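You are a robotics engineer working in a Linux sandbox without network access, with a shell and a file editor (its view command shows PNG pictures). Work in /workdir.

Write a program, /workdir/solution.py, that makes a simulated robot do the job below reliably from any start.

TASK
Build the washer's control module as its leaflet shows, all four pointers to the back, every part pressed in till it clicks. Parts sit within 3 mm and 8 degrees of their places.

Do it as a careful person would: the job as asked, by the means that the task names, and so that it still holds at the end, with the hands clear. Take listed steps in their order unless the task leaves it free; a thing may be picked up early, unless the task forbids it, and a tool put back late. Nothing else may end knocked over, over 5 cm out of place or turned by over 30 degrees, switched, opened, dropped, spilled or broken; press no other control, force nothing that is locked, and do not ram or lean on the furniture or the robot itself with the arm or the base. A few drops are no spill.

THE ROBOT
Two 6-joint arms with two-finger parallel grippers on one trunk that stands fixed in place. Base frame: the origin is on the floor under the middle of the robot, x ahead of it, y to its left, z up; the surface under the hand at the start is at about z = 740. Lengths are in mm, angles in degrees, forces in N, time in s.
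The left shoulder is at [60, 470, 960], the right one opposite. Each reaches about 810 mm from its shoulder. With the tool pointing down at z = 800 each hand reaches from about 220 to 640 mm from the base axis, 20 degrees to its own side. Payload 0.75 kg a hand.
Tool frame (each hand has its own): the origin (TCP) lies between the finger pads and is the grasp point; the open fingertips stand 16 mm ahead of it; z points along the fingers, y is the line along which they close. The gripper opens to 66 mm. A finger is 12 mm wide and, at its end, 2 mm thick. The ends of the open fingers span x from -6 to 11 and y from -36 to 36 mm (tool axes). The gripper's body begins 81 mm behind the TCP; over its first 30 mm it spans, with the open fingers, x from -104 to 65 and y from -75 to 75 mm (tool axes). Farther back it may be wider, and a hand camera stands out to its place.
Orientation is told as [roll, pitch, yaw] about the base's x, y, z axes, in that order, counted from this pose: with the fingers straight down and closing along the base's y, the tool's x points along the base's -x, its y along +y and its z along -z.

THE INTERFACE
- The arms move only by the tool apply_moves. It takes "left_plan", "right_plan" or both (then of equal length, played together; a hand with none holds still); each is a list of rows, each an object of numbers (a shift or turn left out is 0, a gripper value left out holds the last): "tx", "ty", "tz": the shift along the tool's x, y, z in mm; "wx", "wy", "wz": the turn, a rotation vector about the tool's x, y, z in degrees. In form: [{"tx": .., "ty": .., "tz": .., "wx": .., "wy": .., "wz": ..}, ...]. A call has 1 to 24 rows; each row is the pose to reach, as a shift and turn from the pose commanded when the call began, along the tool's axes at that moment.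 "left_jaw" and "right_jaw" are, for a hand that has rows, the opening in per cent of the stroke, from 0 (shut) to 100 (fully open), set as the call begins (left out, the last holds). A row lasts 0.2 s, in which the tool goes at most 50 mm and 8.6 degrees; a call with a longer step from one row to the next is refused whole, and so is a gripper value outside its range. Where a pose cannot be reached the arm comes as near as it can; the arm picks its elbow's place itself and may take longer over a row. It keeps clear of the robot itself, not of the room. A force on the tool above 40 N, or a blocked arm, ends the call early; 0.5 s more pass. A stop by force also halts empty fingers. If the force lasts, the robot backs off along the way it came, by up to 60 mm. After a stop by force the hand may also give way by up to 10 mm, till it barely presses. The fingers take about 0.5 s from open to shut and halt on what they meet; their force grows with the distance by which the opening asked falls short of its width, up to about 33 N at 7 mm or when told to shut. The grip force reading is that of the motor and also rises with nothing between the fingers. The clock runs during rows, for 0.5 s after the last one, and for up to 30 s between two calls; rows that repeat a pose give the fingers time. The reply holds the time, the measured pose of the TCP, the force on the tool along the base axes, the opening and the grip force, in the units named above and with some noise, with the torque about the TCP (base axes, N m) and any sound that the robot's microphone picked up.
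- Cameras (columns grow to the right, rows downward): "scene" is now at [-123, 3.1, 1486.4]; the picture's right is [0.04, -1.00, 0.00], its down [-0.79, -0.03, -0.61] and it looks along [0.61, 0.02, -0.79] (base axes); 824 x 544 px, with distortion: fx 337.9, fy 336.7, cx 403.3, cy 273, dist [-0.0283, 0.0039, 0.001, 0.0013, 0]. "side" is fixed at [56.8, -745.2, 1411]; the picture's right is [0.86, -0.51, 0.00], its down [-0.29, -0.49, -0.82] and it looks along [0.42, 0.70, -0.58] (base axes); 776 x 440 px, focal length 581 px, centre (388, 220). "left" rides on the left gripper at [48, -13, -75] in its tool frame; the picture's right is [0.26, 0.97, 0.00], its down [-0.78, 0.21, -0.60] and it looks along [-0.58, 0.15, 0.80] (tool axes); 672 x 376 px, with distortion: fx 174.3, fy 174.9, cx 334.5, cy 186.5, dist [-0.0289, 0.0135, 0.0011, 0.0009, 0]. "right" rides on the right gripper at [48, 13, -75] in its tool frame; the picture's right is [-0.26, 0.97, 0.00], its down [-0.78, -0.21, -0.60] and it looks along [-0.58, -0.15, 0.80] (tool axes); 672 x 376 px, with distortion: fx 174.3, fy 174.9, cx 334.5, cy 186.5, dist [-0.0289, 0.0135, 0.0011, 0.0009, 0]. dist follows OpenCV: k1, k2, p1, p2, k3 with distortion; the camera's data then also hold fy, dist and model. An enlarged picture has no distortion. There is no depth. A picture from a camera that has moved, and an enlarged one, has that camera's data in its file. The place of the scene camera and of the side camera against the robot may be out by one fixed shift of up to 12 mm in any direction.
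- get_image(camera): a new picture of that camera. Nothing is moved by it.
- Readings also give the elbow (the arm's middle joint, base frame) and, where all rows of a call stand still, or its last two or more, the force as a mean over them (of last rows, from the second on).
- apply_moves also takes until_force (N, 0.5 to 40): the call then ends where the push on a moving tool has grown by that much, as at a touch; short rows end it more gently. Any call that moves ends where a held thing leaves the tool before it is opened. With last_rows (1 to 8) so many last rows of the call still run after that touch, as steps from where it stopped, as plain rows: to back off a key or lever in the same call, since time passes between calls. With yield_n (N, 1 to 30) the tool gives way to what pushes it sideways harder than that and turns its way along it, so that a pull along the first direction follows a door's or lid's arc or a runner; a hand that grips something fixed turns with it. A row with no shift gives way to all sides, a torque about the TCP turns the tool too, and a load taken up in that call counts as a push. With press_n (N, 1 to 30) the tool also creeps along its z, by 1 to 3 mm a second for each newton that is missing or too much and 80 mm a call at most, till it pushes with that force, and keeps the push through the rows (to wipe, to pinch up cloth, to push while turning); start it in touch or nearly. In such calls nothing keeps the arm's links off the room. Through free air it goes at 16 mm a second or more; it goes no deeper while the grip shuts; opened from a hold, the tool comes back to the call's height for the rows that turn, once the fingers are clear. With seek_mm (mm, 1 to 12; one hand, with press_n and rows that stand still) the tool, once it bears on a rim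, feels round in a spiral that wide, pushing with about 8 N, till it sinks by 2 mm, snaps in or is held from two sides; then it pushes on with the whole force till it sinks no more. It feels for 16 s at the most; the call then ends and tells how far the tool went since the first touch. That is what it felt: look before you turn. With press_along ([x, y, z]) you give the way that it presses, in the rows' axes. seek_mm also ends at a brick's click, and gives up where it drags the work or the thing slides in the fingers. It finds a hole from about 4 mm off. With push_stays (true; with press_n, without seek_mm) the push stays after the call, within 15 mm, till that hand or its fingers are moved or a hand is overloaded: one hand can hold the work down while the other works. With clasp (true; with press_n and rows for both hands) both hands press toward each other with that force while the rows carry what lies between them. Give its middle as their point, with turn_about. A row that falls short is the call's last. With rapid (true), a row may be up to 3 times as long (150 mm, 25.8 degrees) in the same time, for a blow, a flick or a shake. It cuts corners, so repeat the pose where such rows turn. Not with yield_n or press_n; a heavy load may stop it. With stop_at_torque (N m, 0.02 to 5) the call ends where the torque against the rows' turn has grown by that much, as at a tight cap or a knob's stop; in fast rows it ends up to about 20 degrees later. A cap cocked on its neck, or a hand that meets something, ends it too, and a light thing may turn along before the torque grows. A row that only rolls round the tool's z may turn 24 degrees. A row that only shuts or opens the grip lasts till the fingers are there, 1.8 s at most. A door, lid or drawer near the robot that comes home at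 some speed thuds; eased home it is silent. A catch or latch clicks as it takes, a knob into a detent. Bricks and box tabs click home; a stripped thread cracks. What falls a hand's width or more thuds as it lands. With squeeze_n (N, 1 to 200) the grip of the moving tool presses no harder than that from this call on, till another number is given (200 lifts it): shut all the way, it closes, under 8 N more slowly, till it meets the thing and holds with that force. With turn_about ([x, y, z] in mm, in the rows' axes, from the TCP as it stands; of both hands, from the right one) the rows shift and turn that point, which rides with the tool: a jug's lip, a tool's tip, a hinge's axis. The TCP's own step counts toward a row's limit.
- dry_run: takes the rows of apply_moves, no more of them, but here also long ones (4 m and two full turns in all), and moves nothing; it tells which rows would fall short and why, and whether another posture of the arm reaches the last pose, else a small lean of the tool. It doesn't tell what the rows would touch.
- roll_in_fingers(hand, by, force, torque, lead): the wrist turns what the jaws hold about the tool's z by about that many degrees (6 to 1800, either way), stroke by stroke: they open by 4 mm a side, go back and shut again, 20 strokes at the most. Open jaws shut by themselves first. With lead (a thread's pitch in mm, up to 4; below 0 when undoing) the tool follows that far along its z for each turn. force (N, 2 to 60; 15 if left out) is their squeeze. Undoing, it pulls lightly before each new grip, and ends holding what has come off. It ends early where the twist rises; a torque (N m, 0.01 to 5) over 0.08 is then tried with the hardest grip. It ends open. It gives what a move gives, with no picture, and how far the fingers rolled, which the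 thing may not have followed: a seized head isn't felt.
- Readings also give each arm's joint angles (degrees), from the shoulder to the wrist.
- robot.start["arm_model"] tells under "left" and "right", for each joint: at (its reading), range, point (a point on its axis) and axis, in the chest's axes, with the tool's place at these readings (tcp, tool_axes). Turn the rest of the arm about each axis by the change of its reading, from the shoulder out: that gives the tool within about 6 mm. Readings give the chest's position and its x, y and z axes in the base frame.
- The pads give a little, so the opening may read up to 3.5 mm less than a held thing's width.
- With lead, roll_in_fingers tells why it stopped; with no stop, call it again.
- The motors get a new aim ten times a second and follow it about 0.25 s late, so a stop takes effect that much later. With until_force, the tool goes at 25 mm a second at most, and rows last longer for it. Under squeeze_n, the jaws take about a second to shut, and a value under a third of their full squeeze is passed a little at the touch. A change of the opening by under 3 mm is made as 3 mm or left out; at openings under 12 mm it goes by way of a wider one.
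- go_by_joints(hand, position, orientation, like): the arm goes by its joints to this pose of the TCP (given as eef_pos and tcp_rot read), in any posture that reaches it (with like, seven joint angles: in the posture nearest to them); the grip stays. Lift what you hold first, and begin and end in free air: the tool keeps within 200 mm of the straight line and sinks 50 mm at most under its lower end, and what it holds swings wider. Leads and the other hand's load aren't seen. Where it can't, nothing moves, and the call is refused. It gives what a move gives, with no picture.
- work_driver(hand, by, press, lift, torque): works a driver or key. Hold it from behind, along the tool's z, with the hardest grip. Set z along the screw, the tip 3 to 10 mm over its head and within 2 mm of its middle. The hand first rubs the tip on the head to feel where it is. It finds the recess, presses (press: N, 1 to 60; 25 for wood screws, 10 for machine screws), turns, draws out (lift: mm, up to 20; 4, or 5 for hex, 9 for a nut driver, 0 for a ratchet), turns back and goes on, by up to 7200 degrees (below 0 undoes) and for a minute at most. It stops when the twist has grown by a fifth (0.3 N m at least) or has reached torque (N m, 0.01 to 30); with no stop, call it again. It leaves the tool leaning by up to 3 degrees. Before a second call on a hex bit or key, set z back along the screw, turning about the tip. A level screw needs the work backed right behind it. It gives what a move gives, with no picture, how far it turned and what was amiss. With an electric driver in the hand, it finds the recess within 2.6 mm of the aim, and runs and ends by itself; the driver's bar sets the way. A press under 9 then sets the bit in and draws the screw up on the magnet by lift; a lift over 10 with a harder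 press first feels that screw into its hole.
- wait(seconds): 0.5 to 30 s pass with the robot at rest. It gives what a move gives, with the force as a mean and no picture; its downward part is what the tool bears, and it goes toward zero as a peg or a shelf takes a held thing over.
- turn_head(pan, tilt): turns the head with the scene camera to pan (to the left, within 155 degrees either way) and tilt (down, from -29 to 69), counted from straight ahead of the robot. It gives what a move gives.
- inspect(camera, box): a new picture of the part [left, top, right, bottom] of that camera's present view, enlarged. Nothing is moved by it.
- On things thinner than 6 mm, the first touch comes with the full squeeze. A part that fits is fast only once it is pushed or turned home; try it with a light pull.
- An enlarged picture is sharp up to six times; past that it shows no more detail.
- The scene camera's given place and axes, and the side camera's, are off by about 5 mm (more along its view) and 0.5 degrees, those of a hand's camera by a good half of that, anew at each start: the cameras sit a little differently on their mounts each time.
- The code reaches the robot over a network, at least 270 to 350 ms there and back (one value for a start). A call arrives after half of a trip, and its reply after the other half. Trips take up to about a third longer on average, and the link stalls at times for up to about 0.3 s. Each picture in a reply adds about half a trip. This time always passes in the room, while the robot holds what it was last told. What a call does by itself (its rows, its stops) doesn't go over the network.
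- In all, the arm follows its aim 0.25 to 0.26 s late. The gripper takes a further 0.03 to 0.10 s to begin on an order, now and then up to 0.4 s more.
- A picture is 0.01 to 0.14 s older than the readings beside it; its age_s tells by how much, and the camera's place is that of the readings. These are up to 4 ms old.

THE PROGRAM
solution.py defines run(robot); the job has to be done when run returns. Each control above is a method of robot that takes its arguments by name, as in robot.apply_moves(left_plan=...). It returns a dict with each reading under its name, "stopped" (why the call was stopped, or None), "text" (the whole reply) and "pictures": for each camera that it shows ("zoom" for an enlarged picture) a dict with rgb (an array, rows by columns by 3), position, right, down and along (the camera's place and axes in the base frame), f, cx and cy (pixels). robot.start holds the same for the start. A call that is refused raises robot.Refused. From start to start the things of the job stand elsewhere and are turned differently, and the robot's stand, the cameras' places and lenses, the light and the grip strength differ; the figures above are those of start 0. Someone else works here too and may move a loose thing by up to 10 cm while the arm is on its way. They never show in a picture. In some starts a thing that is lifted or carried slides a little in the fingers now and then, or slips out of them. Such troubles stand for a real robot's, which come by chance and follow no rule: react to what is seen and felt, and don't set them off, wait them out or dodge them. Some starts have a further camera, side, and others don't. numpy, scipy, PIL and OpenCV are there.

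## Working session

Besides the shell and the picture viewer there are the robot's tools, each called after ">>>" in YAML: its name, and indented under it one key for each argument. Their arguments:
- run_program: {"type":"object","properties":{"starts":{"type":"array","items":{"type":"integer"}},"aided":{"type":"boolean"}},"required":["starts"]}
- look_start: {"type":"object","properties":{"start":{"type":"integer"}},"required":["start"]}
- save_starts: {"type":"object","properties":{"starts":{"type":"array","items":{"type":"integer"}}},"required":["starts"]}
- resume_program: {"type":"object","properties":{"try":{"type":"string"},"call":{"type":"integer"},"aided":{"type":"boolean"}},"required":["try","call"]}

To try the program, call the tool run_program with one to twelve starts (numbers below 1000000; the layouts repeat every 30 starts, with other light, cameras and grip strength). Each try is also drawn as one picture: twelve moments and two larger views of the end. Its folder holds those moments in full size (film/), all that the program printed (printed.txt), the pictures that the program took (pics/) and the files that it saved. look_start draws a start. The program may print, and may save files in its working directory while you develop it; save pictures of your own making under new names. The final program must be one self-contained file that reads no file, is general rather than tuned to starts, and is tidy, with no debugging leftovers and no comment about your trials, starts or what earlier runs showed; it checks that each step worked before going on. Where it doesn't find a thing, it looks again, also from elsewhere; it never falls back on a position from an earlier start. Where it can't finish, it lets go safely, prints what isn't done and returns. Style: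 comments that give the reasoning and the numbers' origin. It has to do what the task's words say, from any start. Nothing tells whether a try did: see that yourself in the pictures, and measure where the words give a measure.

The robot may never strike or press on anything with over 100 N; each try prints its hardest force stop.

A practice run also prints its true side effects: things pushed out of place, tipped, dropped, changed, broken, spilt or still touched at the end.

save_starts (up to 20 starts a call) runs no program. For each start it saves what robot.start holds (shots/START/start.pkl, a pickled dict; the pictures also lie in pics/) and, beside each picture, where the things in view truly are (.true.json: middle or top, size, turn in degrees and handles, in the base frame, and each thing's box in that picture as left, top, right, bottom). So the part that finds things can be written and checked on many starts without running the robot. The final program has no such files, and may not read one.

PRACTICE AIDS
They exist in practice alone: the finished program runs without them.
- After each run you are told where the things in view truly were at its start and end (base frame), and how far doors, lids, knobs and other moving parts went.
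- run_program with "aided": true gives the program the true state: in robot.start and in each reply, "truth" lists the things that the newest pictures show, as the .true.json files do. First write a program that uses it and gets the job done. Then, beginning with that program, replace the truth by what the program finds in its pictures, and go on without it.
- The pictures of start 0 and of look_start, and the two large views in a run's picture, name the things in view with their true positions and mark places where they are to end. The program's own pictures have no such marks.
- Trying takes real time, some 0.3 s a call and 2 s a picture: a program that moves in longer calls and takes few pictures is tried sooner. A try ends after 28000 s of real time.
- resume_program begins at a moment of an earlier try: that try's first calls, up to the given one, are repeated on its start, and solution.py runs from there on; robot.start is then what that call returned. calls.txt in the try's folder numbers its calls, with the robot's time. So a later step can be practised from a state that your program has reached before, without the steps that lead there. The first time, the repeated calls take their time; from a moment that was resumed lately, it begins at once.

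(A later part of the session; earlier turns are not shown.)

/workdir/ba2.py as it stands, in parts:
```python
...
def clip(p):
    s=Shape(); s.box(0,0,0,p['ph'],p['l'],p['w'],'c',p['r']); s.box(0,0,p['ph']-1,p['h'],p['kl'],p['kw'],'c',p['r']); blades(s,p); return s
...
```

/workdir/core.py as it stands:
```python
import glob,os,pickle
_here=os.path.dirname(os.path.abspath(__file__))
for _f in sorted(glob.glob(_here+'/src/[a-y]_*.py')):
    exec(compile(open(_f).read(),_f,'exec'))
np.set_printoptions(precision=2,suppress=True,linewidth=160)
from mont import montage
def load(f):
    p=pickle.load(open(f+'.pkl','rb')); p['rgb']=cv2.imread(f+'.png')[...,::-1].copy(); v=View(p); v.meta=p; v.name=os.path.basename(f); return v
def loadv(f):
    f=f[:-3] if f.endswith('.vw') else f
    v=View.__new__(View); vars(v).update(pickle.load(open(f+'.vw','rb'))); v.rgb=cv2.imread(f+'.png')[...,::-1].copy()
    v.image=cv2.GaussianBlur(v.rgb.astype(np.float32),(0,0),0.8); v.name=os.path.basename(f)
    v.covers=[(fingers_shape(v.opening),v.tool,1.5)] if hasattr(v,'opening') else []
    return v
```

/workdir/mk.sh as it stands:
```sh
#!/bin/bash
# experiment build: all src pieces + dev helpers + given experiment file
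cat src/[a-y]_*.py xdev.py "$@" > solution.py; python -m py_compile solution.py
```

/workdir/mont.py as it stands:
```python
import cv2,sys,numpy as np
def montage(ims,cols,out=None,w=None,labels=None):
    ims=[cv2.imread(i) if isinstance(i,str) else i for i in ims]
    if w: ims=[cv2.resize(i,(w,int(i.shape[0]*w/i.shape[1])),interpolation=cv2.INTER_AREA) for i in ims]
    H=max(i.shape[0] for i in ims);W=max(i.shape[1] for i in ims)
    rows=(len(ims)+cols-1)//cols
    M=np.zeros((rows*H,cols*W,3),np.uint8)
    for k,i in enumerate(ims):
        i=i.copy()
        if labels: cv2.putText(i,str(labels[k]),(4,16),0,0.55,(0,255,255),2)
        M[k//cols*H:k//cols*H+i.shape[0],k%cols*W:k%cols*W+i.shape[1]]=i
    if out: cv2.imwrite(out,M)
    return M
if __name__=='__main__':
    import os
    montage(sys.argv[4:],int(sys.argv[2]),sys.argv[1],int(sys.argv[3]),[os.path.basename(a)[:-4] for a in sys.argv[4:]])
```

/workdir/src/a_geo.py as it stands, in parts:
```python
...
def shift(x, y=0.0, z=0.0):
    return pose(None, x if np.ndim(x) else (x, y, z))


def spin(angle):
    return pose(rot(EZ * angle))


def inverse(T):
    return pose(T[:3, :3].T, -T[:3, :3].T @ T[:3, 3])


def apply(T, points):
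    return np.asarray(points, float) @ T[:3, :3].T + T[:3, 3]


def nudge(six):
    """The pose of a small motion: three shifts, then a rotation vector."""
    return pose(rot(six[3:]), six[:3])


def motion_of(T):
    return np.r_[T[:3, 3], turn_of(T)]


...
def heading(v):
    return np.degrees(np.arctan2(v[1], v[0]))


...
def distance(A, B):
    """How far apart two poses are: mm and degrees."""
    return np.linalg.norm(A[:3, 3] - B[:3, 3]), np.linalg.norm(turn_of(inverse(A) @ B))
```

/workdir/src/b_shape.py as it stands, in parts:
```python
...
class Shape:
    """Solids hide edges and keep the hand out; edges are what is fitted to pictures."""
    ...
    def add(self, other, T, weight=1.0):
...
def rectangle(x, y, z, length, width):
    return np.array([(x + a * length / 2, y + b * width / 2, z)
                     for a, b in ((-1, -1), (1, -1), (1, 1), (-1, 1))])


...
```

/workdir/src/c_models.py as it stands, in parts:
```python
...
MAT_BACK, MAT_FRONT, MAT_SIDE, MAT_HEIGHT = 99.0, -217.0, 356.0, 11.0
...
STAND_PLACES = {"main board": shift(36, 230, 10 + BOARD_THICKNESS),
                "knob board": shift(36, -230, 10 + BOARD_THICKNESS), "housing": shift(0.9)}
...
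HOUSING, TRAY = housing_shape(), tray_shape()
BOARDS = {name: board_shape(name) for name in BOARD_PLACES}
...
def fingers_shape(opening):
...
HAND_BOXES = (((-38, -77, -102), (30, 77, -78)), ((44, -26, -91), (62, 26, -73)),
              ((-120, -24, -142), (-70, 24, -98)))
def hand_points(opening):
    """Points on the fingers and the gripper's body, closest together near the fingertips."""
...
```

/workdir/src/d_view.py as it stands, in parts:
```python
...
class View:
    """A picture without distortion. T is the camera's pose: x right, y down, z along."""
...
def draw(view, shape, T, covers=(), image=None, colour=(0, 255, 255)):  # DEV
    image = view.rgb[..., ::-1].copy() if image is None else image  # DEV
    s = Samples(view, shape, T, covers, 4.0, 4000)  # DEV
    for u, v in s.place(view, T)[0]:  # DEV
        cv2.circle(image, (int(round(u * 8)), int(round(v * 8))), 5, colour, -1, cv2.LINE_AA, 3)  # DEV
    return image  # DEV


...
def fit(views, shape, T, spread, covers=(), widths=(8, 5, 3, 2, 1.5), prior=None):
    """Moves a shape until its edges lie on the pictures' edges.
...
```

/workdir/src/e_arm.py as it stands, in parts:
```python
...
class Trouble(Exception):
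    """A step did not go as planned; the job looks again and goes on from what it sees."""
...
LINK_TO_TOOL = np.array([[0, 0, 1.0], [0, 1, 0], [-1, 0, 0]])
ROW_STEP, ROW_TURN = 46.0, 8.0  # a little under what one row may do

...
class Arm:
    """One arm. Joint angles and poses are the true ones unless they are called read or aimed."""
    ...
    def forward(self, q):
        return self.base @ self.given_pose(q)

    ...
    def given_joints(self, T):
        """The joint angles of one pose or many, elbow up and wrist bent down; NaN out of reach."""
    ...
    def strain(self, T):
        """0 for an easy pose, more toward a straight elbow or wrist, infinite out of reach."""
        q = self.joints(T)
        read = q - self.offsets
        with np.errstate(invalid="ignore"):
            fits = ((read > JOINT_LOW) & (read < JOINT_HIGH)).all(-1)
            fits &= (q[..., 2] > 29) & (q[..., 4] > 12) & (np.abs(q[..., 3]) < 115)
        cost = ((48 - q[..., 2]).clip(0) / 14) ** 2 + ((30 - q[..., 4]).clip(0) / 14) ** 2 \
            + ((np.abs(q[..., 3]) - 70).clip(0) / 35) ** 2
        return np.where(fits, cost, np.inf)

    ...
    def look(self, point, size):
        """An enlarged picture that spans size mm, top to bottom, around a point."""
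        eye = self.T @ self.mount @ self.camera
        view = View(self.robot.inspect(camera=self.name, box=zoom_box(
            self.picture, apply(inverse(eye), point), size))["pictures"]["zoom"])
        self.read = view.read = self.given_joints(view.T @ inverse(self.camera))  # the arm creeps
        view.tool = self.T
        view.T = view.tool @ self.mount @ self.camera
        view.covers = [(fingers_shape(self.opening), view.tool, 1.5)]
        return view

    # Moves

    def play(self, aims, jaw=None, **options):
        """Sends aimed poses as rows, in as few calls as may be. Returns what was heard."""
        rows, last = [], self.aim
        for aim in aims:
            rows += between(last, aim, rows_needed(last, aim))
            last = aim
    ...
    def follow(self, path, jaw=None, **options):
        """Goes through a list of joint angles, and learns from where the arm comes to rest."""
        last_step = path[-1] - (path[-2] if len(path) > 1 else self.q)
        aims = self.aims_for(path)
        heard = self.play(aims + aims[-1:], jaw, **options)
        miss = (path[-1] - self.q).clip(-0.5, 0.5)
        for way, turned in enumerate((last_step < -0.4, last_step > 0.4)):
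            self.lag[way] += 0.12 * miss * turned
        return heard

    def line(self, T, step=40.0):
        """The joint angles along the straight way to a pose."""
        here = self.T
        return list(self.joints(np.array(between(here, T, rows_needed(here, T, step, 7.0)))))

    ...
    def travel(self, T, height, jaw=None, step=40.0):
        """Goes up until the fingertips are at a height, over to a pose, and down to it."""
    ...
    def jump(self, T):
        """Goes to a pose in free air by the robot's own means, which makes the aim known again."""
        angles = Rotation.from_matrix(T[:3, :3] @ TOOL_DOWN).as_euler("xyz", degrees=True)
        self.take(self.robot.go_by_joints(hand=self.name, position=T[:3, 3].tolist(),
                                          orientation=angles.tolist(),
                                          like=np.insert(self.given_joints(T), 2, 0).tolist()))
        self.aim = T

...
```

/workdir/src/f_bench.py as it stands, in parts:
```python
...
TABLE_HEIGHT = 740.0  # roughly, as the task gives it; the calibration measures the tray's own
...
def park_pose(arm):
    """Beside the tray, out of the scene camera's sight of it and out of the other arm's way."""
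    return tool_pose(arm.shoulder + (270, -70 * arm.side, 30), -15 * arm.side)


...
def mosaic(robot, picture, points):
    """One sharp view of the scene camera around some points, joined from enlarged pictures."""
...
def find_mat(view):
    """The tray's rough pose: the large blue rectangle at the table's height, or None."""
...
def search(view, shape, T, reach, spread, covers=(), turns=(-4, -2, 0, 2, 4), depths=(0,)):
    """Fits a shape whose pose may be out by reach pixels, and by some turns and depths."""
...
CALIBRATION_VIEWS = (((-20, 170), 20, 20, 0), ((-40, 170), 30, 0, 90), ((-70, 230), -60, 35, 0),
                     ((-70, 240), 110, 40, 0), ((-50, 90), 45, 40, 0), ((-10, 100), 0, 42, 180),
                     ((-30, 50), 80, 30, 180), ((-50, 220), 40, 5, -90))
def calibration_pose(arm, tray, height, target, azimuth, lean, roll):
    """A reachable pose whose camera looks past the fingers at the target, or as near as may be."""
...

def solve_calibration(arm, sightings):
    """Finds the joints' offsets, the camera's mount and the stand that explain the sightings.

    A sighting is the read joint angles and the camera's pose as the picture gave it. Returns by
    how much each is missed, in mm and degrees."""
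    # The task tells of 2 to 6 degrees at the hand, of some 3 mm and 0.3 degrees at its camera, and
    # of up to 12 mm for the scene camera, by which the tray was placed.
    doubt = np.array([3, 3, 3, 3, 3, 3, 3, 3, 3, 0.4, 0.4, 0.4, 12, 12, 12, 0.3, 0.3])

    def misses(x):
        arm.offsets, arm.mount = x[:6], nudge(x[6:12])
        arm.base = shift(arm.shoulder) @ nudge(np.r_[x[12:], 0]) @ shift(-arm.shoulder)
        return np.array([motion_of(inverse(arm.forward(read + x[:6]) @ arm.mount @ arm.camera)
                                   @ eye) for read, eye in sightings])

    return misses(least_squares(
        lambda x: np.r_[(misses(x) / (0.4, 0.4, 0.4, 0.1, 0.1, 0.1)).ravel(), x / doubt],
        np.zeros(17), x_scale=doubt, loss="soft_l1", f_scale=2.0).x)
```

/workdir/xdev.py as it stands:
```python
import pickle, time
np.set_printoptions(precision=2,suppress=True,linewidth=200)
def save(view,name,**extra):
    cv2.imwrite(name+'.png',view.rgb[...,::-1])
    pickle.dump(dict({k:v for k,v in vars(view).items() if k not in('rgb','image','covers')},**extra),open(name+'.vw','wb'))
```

>>> run_program:
  starts: [0,1]

```text
start 0: the program ran to its end; ended at 112 s after 266 calls; force stops 0; side effects: none; picture: runs/012_start0/film.png
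truly, at the start (base frame, mm): nylon clip middle [368.0, -73.0, 758.0], turned 99.0 degrees; nylon clip middle [350.0, -167.0, 758.0], turned -19.0 degrees; main circuit board middle [556.0, 200.0, 773.0], turned -90.0 degrees; knob circuit board middle [556.0, -260.0, 772.0], turned -90.0 degrees; black relay middle [639.0, 232.0, 750.0], turned -58.0 degrees; blue relay middle [504.0, 265.0, 759.0], turned 170.0 degrees; blue relay middle [490.0, 90.0, 759.0], turned -159.0 degrees; black relay middle [435.0, 116.0, 759.0], turned -97.0 degrees; jumper plug middle [340.0, 236.0, 757.0], turned -84.0 degrees; plug-in fuse middle [372.0, 289.0, 756.0], turned -90.0 degrees; cycle dial middle [429.0, -364.0, 760.0], turned -112.0 degrees; option knob middle [375.0, -219.0, 760.0], turned -175.0 degrees; option knob middle [387.0, -32.0, 760.0], turned -58.0 degrees; option knob middle [352.0, -261.0, 760.0], turned 57.0 degrees; display module middle [335.0, 53.0, 761.0], turned -4.0 degrees; green key middle [634.0, -160.0, 748.0], turned -82.0 degrees
truly, at the end (base frame, mm): nylon clip middle [368.0, -73.0, 758.0], turned 99.0 degrees; nylon clip middle [350.0, -167.0, 758.0], turned -19.0 degrees; main circuit board middle [556.0, 200.0, 773.0], turned -90.0 degrees; knob circuit board middle [556.0, -260.0, 772.0], turned -90.0 degrees; black relay middle [639.0, 232.0, 750.0], turned -58.0 degrees; blue relay middle [504.0, 265.0, 759.0], turned 170.0 degrees; blue relay middle [490.0, 90.0, 759.0], turned -159.0 degrees; black relay middle [435.0, 116.0, 759.0], turned -97.0 degrees; jumper plug middle [340.0, 236.0, 757.0], turned -84.0 degrees; plug-in fuse middle [372.0, 289.0, 756.0], turned -90.0 degrees; cycle dial middle [429.0, -364.0, 760.0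], turned -112.0 degrees; option knob middle [375.0, -219.0, 760.0], turned -175.0 degrees; option knob middle [387.0, -32.0, 760.0], turned -58.0 degrees; option knob middle [352.0, -261.0, 760.0], turned 57.0 degrees; display module middle [335.0, 53.0, 761.0], turned -4.0 degrees; green key middle [634.0, -160.0, 748.0], turned -82.0 degrees
{'at': [40.49, 7.79, 0.0, 92.05, -0.01, 80.85, 40.43], 'range': [[-175.0, 175.0], [-104.0, 70.0], [0.0, 0.0], [2.0, 178.0], [-175.0, 175.0], [-105.0, 126.0], [-175.0, 175.0]], 'point': [[60.0, 470.0, -48.0], [60.0, 470.0, 0.0], [60.0, 470.0, 0.0], [135.8, 405.3, 289.2], [285.7, 277.3, 255.0], [360.6, 213.4, 237.9], [359.6, 214.2, 133.2]], 'axis': [[0.0, 0.0, -1.0], [0.6493, 0.7605, 0.0], [0.0, 0.0, 0.0], [0.6493, 0.7605, 0.0], [-0.7493, 0.6398, 0.1708], [0.6493, 0.7605, 0.0001], [0.0091, -0.0079, 0.9999]], 'slides': [False, False, False, False, False, False, False], 'tcp': [358.9, 214.9, 38.2], 'tool_axes': [[-1.0, 0.0003, 0.0083], [0.0004, 1.0, 0.0079], [-0.0083, 0.0079, -0.9999]]}

start 1: the program ran to its end; ended at 94 s after 266 calls; force stops 0; side effects: none; picture: runs/012_start1/film.png
truly, at the start (base frame, mm): nylon clip middle [415.0, 32.0, 758.0], turned 15.0 degrees; nylon clip middle [579.0, -147.0, 758.0], turned 138.0 degrees; main circuit board middle [656.0, 300.0, 773.0], turned -90.0 degrees; knob circuit board middle [656.0, -160.0, 772.0], turned -90.0 degrees; black relay middle [437.0, 120.0, 759.0], turned -160.0 degrees; blue relay middle [529.0, 460.0, 748.0], turned 168.0 degrees; blue relay middle [586.0, 331.0, 759.0], turned -124.0 degrees; black relay middle [516.0, 299.0, 759.0], turned -159.0 degrees; jumper plug middle [499.0, 32.0, 757.0], turned -114.0 degrees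; plug-in fuse middle [492.0, 368.0, 756.0], turned 13.0 degrees; cycle dial middle [441.0, -254.0, 760.0], turned -134.0 degrees; option knob middle [498.0, 99.0, 760.0], turned 88.0 degrees; option knob middle [502.0, 173.0, 760.0], turned -143.0 degrees; option knob middle [531.0, -71.0, 760.0], turned -179.0 degrees; display module middle [458.0, 176.0, 761.0], turned 171.0 degrees; green key middle [458.0, -193.0, 757.0], turned -115.0 degrees
truly, at the end (base frame, mm): nylon clip middle [415.0, 32.0, 758.0], turned 15.0 degrees; nylon clip middle [579.0, -147.0, 758.0], turned 138.0 degrees; main circuit board middle [656.0, 300.0, 773.0], turned -90.0 degrees; knob circuit board middle [656.0, -160.0, 772.0], turned -90.0 degrees; black relay middle [437.0, 120.0, 759.0], turned -160.0 degrees; blue relay middle [529.0, 460.0, 748.0], turned 168.0 degrees; blue relay middle [586.0, 331.0, 759.0], turned -124.0 degrees; black relay middle [516.0, 299.0, 759.0], turned -159.0 degrees; jumper plug middle [499.0, 32.0, 757.0], turned -114.0 degrees; plug-in fuse middle [492.0, 368.0, 756.0], turned 13.0 degrees; cycle dial middle [441.0, -254.0, 760.0], turned -134.0 degrees; option knob middle [498.0, 99.0, 760.0], turned 88.0 degrees; option knob middle [502.0, 173.0, 760.0], turned -143.0 degrees; option knob middle [531.0, -71.0, 760.0], turned -179.0 degrees; display module middle [458.0, 176.0, 761.0], turned 171.0 degrees; green key middle [458.0, -193.0, 757.0], turned -115.0 degrees
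{'at': [40.55, 7.11, 0.0, 84.49, -0.05, 89.02, 40.46], 'range': [[-175.0, 175.0], [-104.0, 70.0], [0.0, 0.0], [2.0, 178.0], [-175.0, 175.0], [-105.0, 126.0], [-175.0, 175.0]], 'point': [[60.0, 470.0, -48.0], [60.0, 470.0, 0.0], [60.0, 470.0, 0.0], [133.1, 407.4, 290.3], [285.0, 277.5, 284.7], [361.0, 212.5, 281.9], [360.2, 213.3, 177.2]], 'axis': [[0.0, 0.0, -1.0], [0.6501, 0.7599, 0.0], [0.0, 0.0, 0.0], [0.6501, 0.7599, 0.0], [-0.7596, 0.6498, 0.028], [0.6501, 0.7599, 0.0009], [0.0077, -0.0078, 0.9999]], 'slides': [False, False, False, False, False, False, False], 'tcp': [359.5, 214.1, 82.2], 'tool_axes': [[-1.0, 0.0007, 0.0069], [0.0008, 1.0, 0.0078], [-0.0069, 0.0078, -0.9999]]}
```

```bash
cd /workdir && cat > tmp/body.py <<'EOF'
import sys; sys.path.insert(0,'/workdir')
from core import *
import re
L=pickle.load(open('runs/012_start0/log.pkl','rb'))+pickle.load(open('runs/012_start1/log.pkl','rb'))
from collections import Counter
print(Counter(re.sub(r'[-\d., \[\]]+',' ',t)[:110] for _,_,t in L))
P=hand_points(66)
rows=[]
for name,T,t in L:
    m=re.search(r'\(row (\d+): ([^;]*);',t)
    pts=apply(T,P)
    if t.startswith('every'): rows.append((name,T,None))
    elif m and 'body' in m.group(2) and int(m.group(1))>10:
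        rows.append((name,T,130-10*(int(m.group(1))-10)))
    elif m and 'body' in m.group(2): rows.append((name,T,130))
import matplotlib
EOF
python tmp/body.py 2>&1 | head -30
```

```text
Counter({'every row is in reach': 361, "left hand would fall short: row (row : the arm would meet the robot's body; short by mm and degrees; no clear ": 76, "right hand would fall short: row (row : the arm would meet the robot's body; short by mm and degrees; no clear": 72, 'left hand would fall short: row (row : joint at its end ( is at the shoulder); short by mm and degrees; anothe': 4, "right hand would fall short: row (row : the arm would meet the robot's body; short by mm and degrees; another ": 3, 'right hand would fall short: row (row : joint at its end ( is at the shoulder); short by mm and degrees; anoth': 2, 'right hand would fall short: row (row : joint at its end ( is at the shoulder); short by mm and degrees; no cl': 1, "left hand would fall short: row (row : the arm would meet the robot's body; short by mm and degrees; another p": 1})
Traceback (most recent call last):
  File "/workdir/tmp/body.py", line 16, in <module>
    import matplotlib
ModuleNotFoundError: No module named 'matplotlib'
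```

```bash
cd /workdir && sed -i '/^import matplotlib/d;/^print(Counter/d' tmp/body.py && cat >> tmp/body.py <<'EOF'
# wrist/hand extra points
ring=np.array([(35*np.cos(a),35*np.sin(a),z) for a in np.arange(0,6.28,.78) for z in(-110,-140,-170,-200,-230)])
P=np.r_[P,ring]
free=[];hit=[]
for name,T,z in rows:
    pts=apply(T,P)
    if z is None: free.append(pts)
    else:
        if z<130: free.append(pts+(0,0,z+10))
        hit.append(pts+(0,0,z))
F=np.vstack(free)
# picture: free points in x-z for y bands
img=np.full((3*330,3*300*2//2*2,3),255,np.uint8)
for b,(lo,hi) in enumerate(((0,250),(250,400),(400,700))):
    pass
ims=[]
for lo,hi in((0,150),(150,300),(300,400),(400,500),(500,600),(600,800)):
    im=np.full((300*2,300*2,3),255,np.uint8)
    m=(abs(F[:,1])>=lo)&(abs(F[:,1])<hi)
    u=((F[m,0]-50)*2).astype(int); v=((1020-F[m,2])*2).astype(int); k=(u>=0)&(u<600)&(v>=0)&(v<600)
    im[v[k],u[k]]=0
    for x in range(100,350,50): cv2.line(im,((x-50)*2,0),((x-50)*2,600),(0,0,255)); cv2.putText(im,str(x),((x-50)*2,12),0,.5,(255,0,0))
    for z in range(750,1020,50): cv2.line(im,(0,(1020-z)*2),(600,(1020-z)*2),(0,0,255)); cv2.putText(im,str(z),(0,(1020-z)*2),0,.5,(255,0,0))
    cv2.putText(im,f'{lo}-{hi}',(450,30),0,.7,(0,128,0),2)
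    ims.append(im)
cv2.imwrite('tmp/body.png',np.vstack([np.hstack(ims[:3]),np.hstack(ims[3:])]))
best=[]
for X in range(170,260,4):
  for Z in range(800,920,4):
    fp=sum(((p[:,0]<X)&(p[:,2]<Z)).any() for p in free); fn=sum(not((p[:,0]<X)&(p[:,2]<Z)).any() for p in hit)
    best.append((fp+fn,fn,fp,X,Z))
print(sorted(best)[:8]); print([b for b in sorted(best) if b[1]==0][:5],len(free),len(hit))
EOF
python tmp/body.py
```

```text
[(np.int64(96), 54, np.int64(42), 178, 828), (np.int64(101), 55, np.int64(46), 174, 832), (np.int64(108), 78, np.int64(30), 178, 824), (np.int64(108), 82, np.int64(26), 174, 828), (np.int64(109), 51, np.int64(58), 182, 824), (np.int64(114), 96, np.int64(18), 170, 828), (np.int64(115), 35, np.int64(80), 182, 828), (np.int64(115), 37, np.int64(78), 178, 832)]
[(np.int64(197), 0, np.int64(197), 174, 900), (np.int64(200), 0, np.int64(200), 174, 904), (np.int64(200), 0, np.int64(200), 174, 908), (np.int64(201), 0, np.int64(201), 174, 912), (np.int64(201), 0, np.int64(201), 174, 916)] 512 152
```

View /workdir/tmp/body.png

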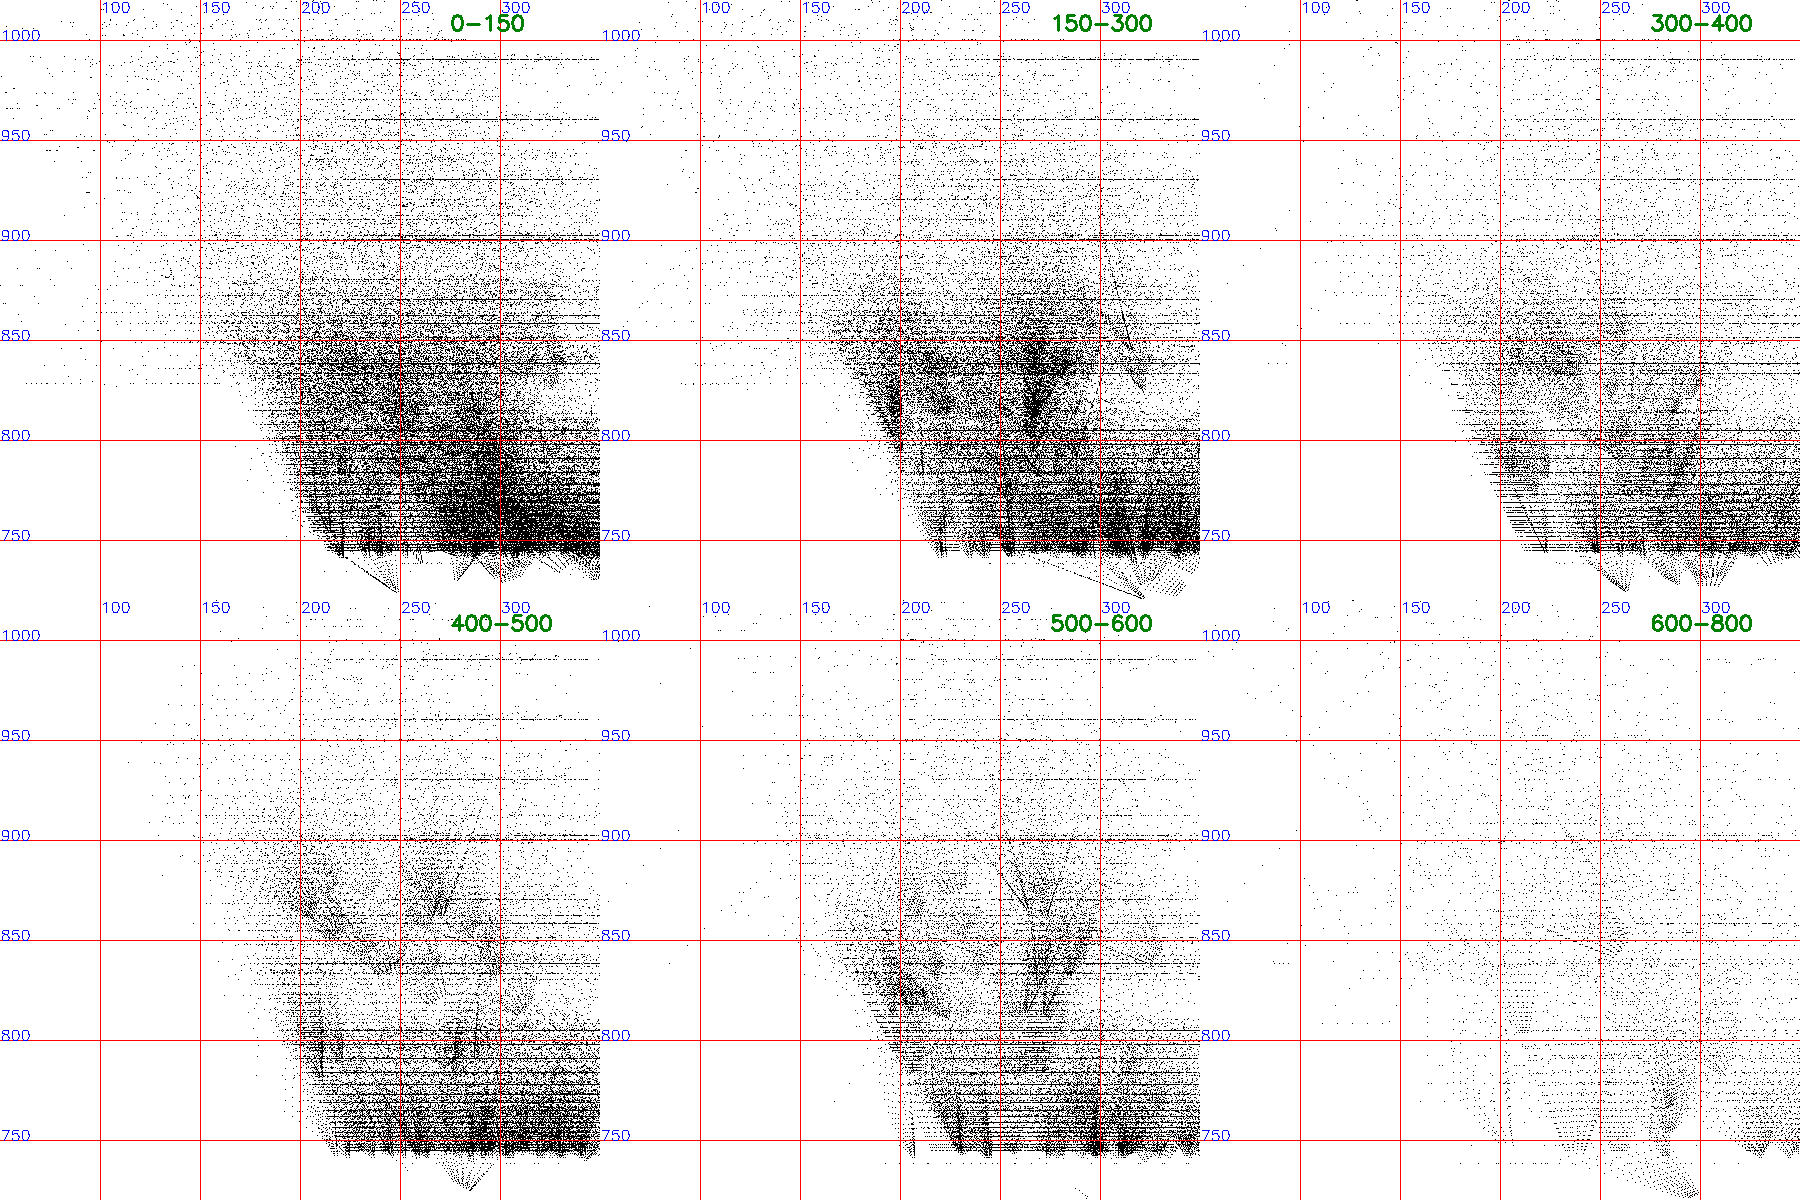

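```bash
cd /workdir && cat >> tmp/body.py <<'EOF'
def bad(p,X,Z,R):
    r=np.hypot(p[:,0]-60,abs(p[:,1])-470)
    return (((p[:,0]<X)&(p[:,2]<Z))|((r<R)&(p[:,2]<1000))).any()
best=[]
for X in range(170,215,5):
  for Z in range(825,870,5):
   for R in (0,90,110,130,150):
    fp=sum(bad(p,X,Z,R) for p in free); fn=sum(not bad(p,X,Z,R) for p in hit)
    best.append((int(fp+fn),fn,int(fp),X,Z,R))
print(sorted(best)[:8]); print([b for b in sorted(best) if b[1]==0][:5],len(free),len(hit))
EOF
python tmp/body.py | tail -2
cat > tmp/calo.py <<'EOF'
import sys; sys.path.insert(0,'/workdir')
from core import *
class R: pass
st=pickle.load(open('shots/0/start.pkl','rb')); R.start=st
a=Arm(R,'left'); tray=pickle.load(open('runs/010_start0/scene.vw','rb'))['tray']
vs=[loadv(f'runs/010_start0/cal_left{k}') for k in range(8)]
sight=[(v.read,tray@inverse(v.seen)) for v in vs]
a.camera=vs[0].camera
print(solve_calibration(a,sight))
stage=Shape().add(TRAY,np.eye(4)).add(HOUSING,STAND_PLACES['housing'])
for n in BOARDS: stage.add(BOARDS[n],STAND_PLACES[n])
ims=[draw(v,stage,v.T@v.seen,v.covers) for v in vs]
montage(ims,3,'tmp/o.png',1900)
EOF
python tmp/calo.py
```

```text
[(101, 47, 54, 180, 825, 90), (102, 56, 46, 180, 825, 0), (105, 30, 75, 175, 835, 90), (105, 52, 53, 175, 830, 90), (106, 31, 75, 180, 825, 110), (106, 39, 67, 175, 835, 0), (106, 61, 45, 175, 830, 0), (111, 38, 73, 175, 830, 110)]
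[(170, 0, 170, 175, 855, 110), (179, 0, 179, 180, 840, 110), (180, 0, 180, 185, 835, 110), (183, 0, 183, 175, 855, 130), (186, 0, 186, 175, 860, 110)] 512 152
[[-0.57  1.12  0.21  0.08 -0.02  0.09]
 [-0.29 -0.15  0.22  0.02  0.04  0.05]
 [ 0.44  0.7   0.23  0.11  0.01  0.11]
 [-0.49  0.24 -0.39  0.04  0.24 -0.03]
 [ 2.97 -3.07 -0.47 -1.37 -0.15 -1.31]
 [ 0.34  0.35  0.26  0.05 -0.07  0.07]
 [-0.1  -1.37 -0.64 -0.26 -0.08 -0.07]
 [-0.16 -0.08  0.37  0.08  0.1  -0.  ]]
```

View /workdir/tmp/o.png

```text
read_image /workdir/tmp/o.png failed: ret.returncode=1, ret.stderr=b'convert: the picture is 5700x3204 pixels; each side may be at most 4096\n'
```

```bash
cd /workdir && cat mont.py; sed -i 's/,1900)/,640)/' tmp/calo.py && python tmp/calo.py >/dev/null
```

```text
import cv2,sys,numpy as np
def montage(ims,cols,out=None,w=None,labels=None):
    ims=[cv2.imread(i) if isinstance(i,str) else i for i in ims]
    if w: ims=[cv2.resize(i,(w,int(i.shape[0]*w/i.shape[1])),interpolation=cv2.INTER_AREA) for i in ims]
    H=max(i.shape[0] for i in ims);W=max(i.shape[1] for i in ims)
    rows=(len(ims)+cols-1)//cols
    M=np.zeros((rows*H,cols*W,3),np.uint8)
    for k,i in enumerate(ims):
        i=i.copy()
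        if labels: cv2.putText(i,str(labels[k]),(4,16),0,0.55,(0,255,255),2)
        M[k//cols*H:k//cols*H+i.shape[0],k%cols*W:k%cols*W+i.shape[1]]=i
    if out: cv2.imwrite(out,M)
    return M
if __name__=='__main__':
    import os
    montage(sys.argv[4:],int(sys.argv[2]),sys.argv[1],int(sys.argv[3]),[os.path.basename(a)[:-4] for a in sys.argv[4:]])
```

View /workdir/tmp/o.png

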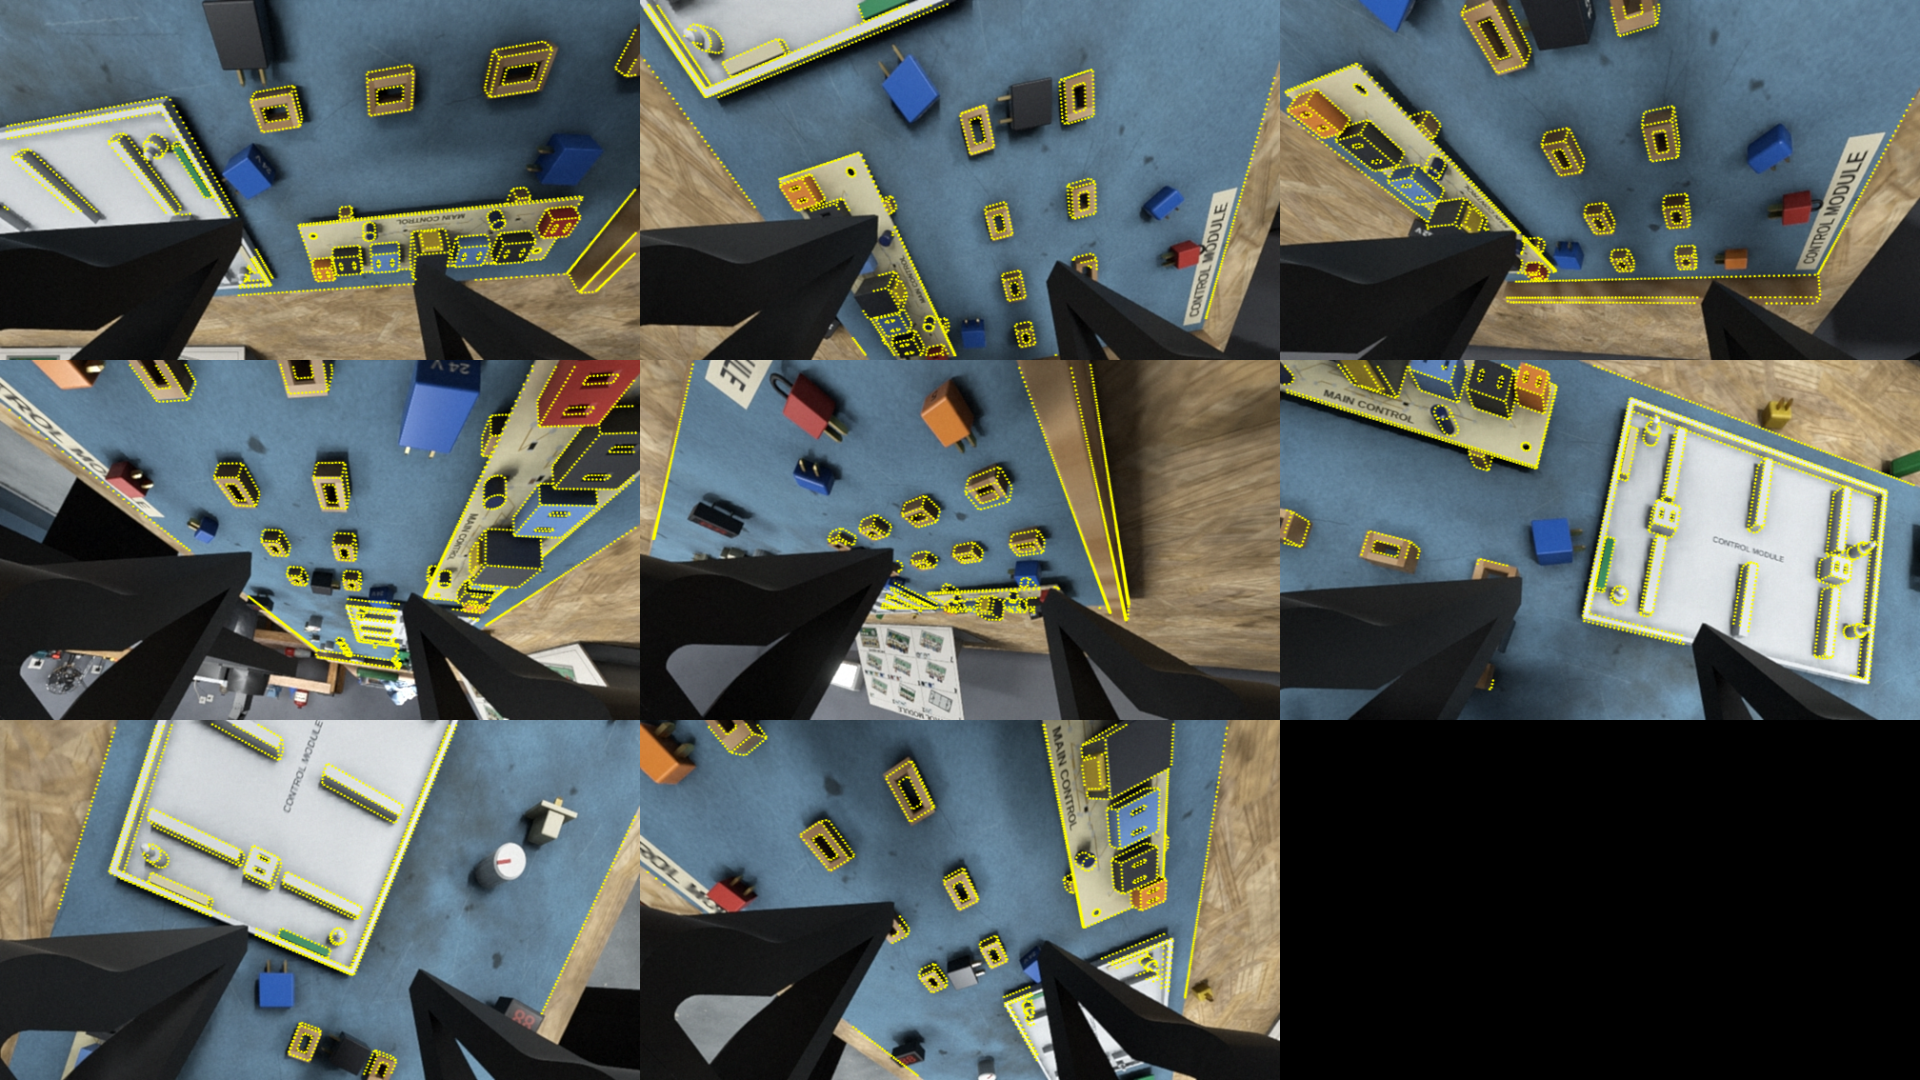

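```bash
cd /workdir
python - <<'EOF'
import re
s=open('src/f_bench.py').read()
i=s.index('def solve_calibration')
s=s[:i]+'''def sighting(view, tray, found, doubt):
    """What a fit of the tray tells: the read joint angles, the camera's pose, and its weights."""
    seen = inverse(view.T) @ found
    carry = np.kron(np.eye(2), seen[:3, :3])  # from the tray's axes to the camera's
    carry[:3, 3:] = np.cross(seen[:3, 3], seen[:3, :3].T).T * np.pi / 180
    doubt = 4 * carry @ doubt @ carry.T + np.diag([0.3, 0.3, 0.3, 0.08, 0.08, 0.08]) ** 2
    return view.read, tray @ inverse(seen), np.linalg.inv(np.linalg.cholesky(doubt))


def solve_calibration(arm, sightings):
    """Finds the joints' offsets, the camera's mount and the stand that explain the sightings.

    Returns by how much each is missed, in mm and degrees."""
    # The task tells of 2 to 6 degrees at the hand, of some 3 mm and 0.3 degrees at its camera, and
    # of up to 12 mm for the scene camera, by which the tray was placed.
    doubt = np.array([3, 3, 3, 3, 3, 3, 3, 3, 3, 0.4, 0.4, 0.4, 12, 12, 12, 0.3, 0.3])

    def misses(x):
        arm.offsets, arm.mount = x[:6], nudge(x[6:12])
        arm.base = shift(arm.shoulder) @ nudge(np.r_[x[12:], 0]) @ shift(-arm.shoulder)
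        return np.array([motion_of(inverse(arm.eye(read)) @ eye) for read, eye, _ in sightings])

    def weighed(x):
        return np.r_[np.concatenate([s[2] @ miss for s, miss in zip(sightings, misses(x))]),
                     x / doubt]

    x = least_squares(weighed, np.zeros(17), x_scale=doubt, loss="soft_l1").x
    return misses(least_squares(weighed, x, x_scale=doubt, loss="cauchy", f_scale=2.0).x)


def calibrate(arm, tray, stage):
    """Shows the tray to the hand's camera from several sides, and fits the arm's errors to that."""
    views, sightings = [], []
    for target in CALIBRATION_VIEWS:
        rough = len(sightings) < 3  # until then the hand may be 30 mm from where it is read
        height = tray[2, 3] + (90 if rough else 60)
        found = calibration_pose(arm, tray, height, *target)
        if found is None:
            continue
        arm.travel(found[0], height + 10)
        view = arm.look(found[1], 200)
        views.append(view)
        T, share, doubt = search(view, stage, tray, 120 if rough else 40, (10, 10, 10, 3, 3, 3),
                                 view.covers, (-3, 0, 3), (-12, 0, 12) if rough else (0,))
        if share > 0.6:
            sightings.append(sighting(view, tray, T, doubt))
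            solve_calibration(arm, sightings)
    # A fit may have gone astray while little was known; now each starts from what all agree on.
    for _ in range(2):
        sightings = []
        for view in views:
            arm.locate(view)
            T, share, doubt = fit([view], stage, tray, (4, 4, 4, 1, 1, 1), view.covers)
            if share > 0.7:
                sightings.append(sighting(view, tray, T, doubt))
        if len(sightings) < 5:
            return False
        misses = solve_calibration(arm, sightings)
    for k, view in enumerate(views):  # DEV
        save(view, f"cal_{arm.name}{k}", opening=arm.opening)  # DEV
    print(arm.name, len(sightings), np.linalg.norm(misses[:, :3], axis=1).round(1))  # DEV
    return np.median(np.linalg.norm(misses[:, :3], axis=1)) < 1.5
'''
open('src/f_bench.py','w').write(s)
s=open('src/e_arm.py').read()
s=s.replace('''        self.read = view.read = self.given_joints(view.T @ inverse(self.camera))  # the arm creeps
        view.tool = self.T
        view.T = view.tool @ self.mount @ self.camera
        view.covers = [(fingers_shape(self.opening), view.tool, 1.5)]
        return view
''','''        self.read = view.read = self.given_joints(view.T @ inverse(self.camera))  # the arm creeps
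        view.opening = self.opening
        self.locate(view)
        return view

    def eye(self, read):
        return self.forward(read + self.offsets) @ self.mount @ self.camera

    def locate(self, view):
        """Gives a picture of this hand's camera its true pose, and the fingers that stand in it."""
        view.tool, view.T = self.forward(view.read + self.offsets), self.eye(view.read)
        view.covers = [(fingers_shape(view.opening), view.tool, 1.5)]
''').replace('''        eye = self.T @ self.mount @ self.camera
''','''        eye = self.eye(self.read)
''')
s=s.replace('''        cost = ((48 -''','''        # The robot keeps its hands off its own stand, which dry runs show to reach to about
        # x = 180 and z = 830, and off the arm's foot.
        bulk = np.einsum("...ij,kj->...ki", T[..., :3, :3], HAND_BULK) + T[..., None, :3, 3]
        fits &= ~(((bulk[..., 0] < 200) & (bulk[..., 2] < 855))
                  | (np.linalg.norm((bulk - self.shoulder)[..., :2], axis=-1) < 130)).any(-1)
        cost = ((48 -''')
s=s.replace('''ROW_STEP, ROW_TURN''','''HAND_BULK = np.array([corner for box in HAND_BOXES + (((-25, -25, -230), (25, 25, -170)),)
                      for corner in itertools.product(*zip(*box))], float)
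ROW_STEP, ROW_TURN''',1)
s=s.replace('''        miss = (path[-1] - self.q).clip(-0.5, 0.5)
''','''        if distance(self.forward(path[-1]), self.T)[0] > 20:
            raise Trouble(f"the {self.name} arm fell short")
        miss = (path[-1] - self.q).clip(-0.5, 0.5)
''')
open('src/e_arm.py','w').write(s)
EOF
cat > x_setup.py <<'EOF'
def setup(robot,cal=True):
    arms=[Arm(robot,n) for n in('left','right')]
    for a in arms: a.jump(park_pose(a))
    robot.turn_head(pan=0,tilt=50)
    pic=robot.get_image(camera='scene')['pictures']['scene']
    tray=find_mat(View(pic))
    view=mosaic(robot,pic,apply(tray,rectangle(-55,0,0,480,900)))
    stage=Shape().add(TRAY,np.eye(4)).add(HOUSING,STAND_PLACES['housing'])
    for n in BOARDS: stage.add(BOARDS[n],STAND_PLACES[n])
    tray,share,_=search(view,stage,tray,60,[8,8,8,.7,.7,2],turns=(-1,0,1),depths=(-12,0,12)); print('tray',motion_of(tray),share)
    level=shift(*tray[:2,3],TABLE_HEIGHT+MAT_HEIGHT)@spin(heading(tray[:3,0])); view.T=level@inverse(tray)@view.T; tray=level
    save(view,'scene',tray=tray)
    for a in arms if cal else ():
        print(calibrate(a,tray,stage),a.offsets,motion_of(a.mount))
        a.travel(park_pose(a),tray[2,3]+85)
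    return arms,tray,view
EOF
cat > exp.py <<'EOF'
def run(robot):
    arms,tray,view=setup(robot)
    view2=mosaic(robot,robot.get_image(camera='scene')['pictures']['scene'],apply(tray,rectangle(-55,0,0,480,900))); view2.T=view.T
    save(view2,'scene2',tray=tray)
    robot.turn_head(pan=150,tilt=-20)
EOF
./mk.sh x_setup.py exp.py
```

```text
(no output)
```

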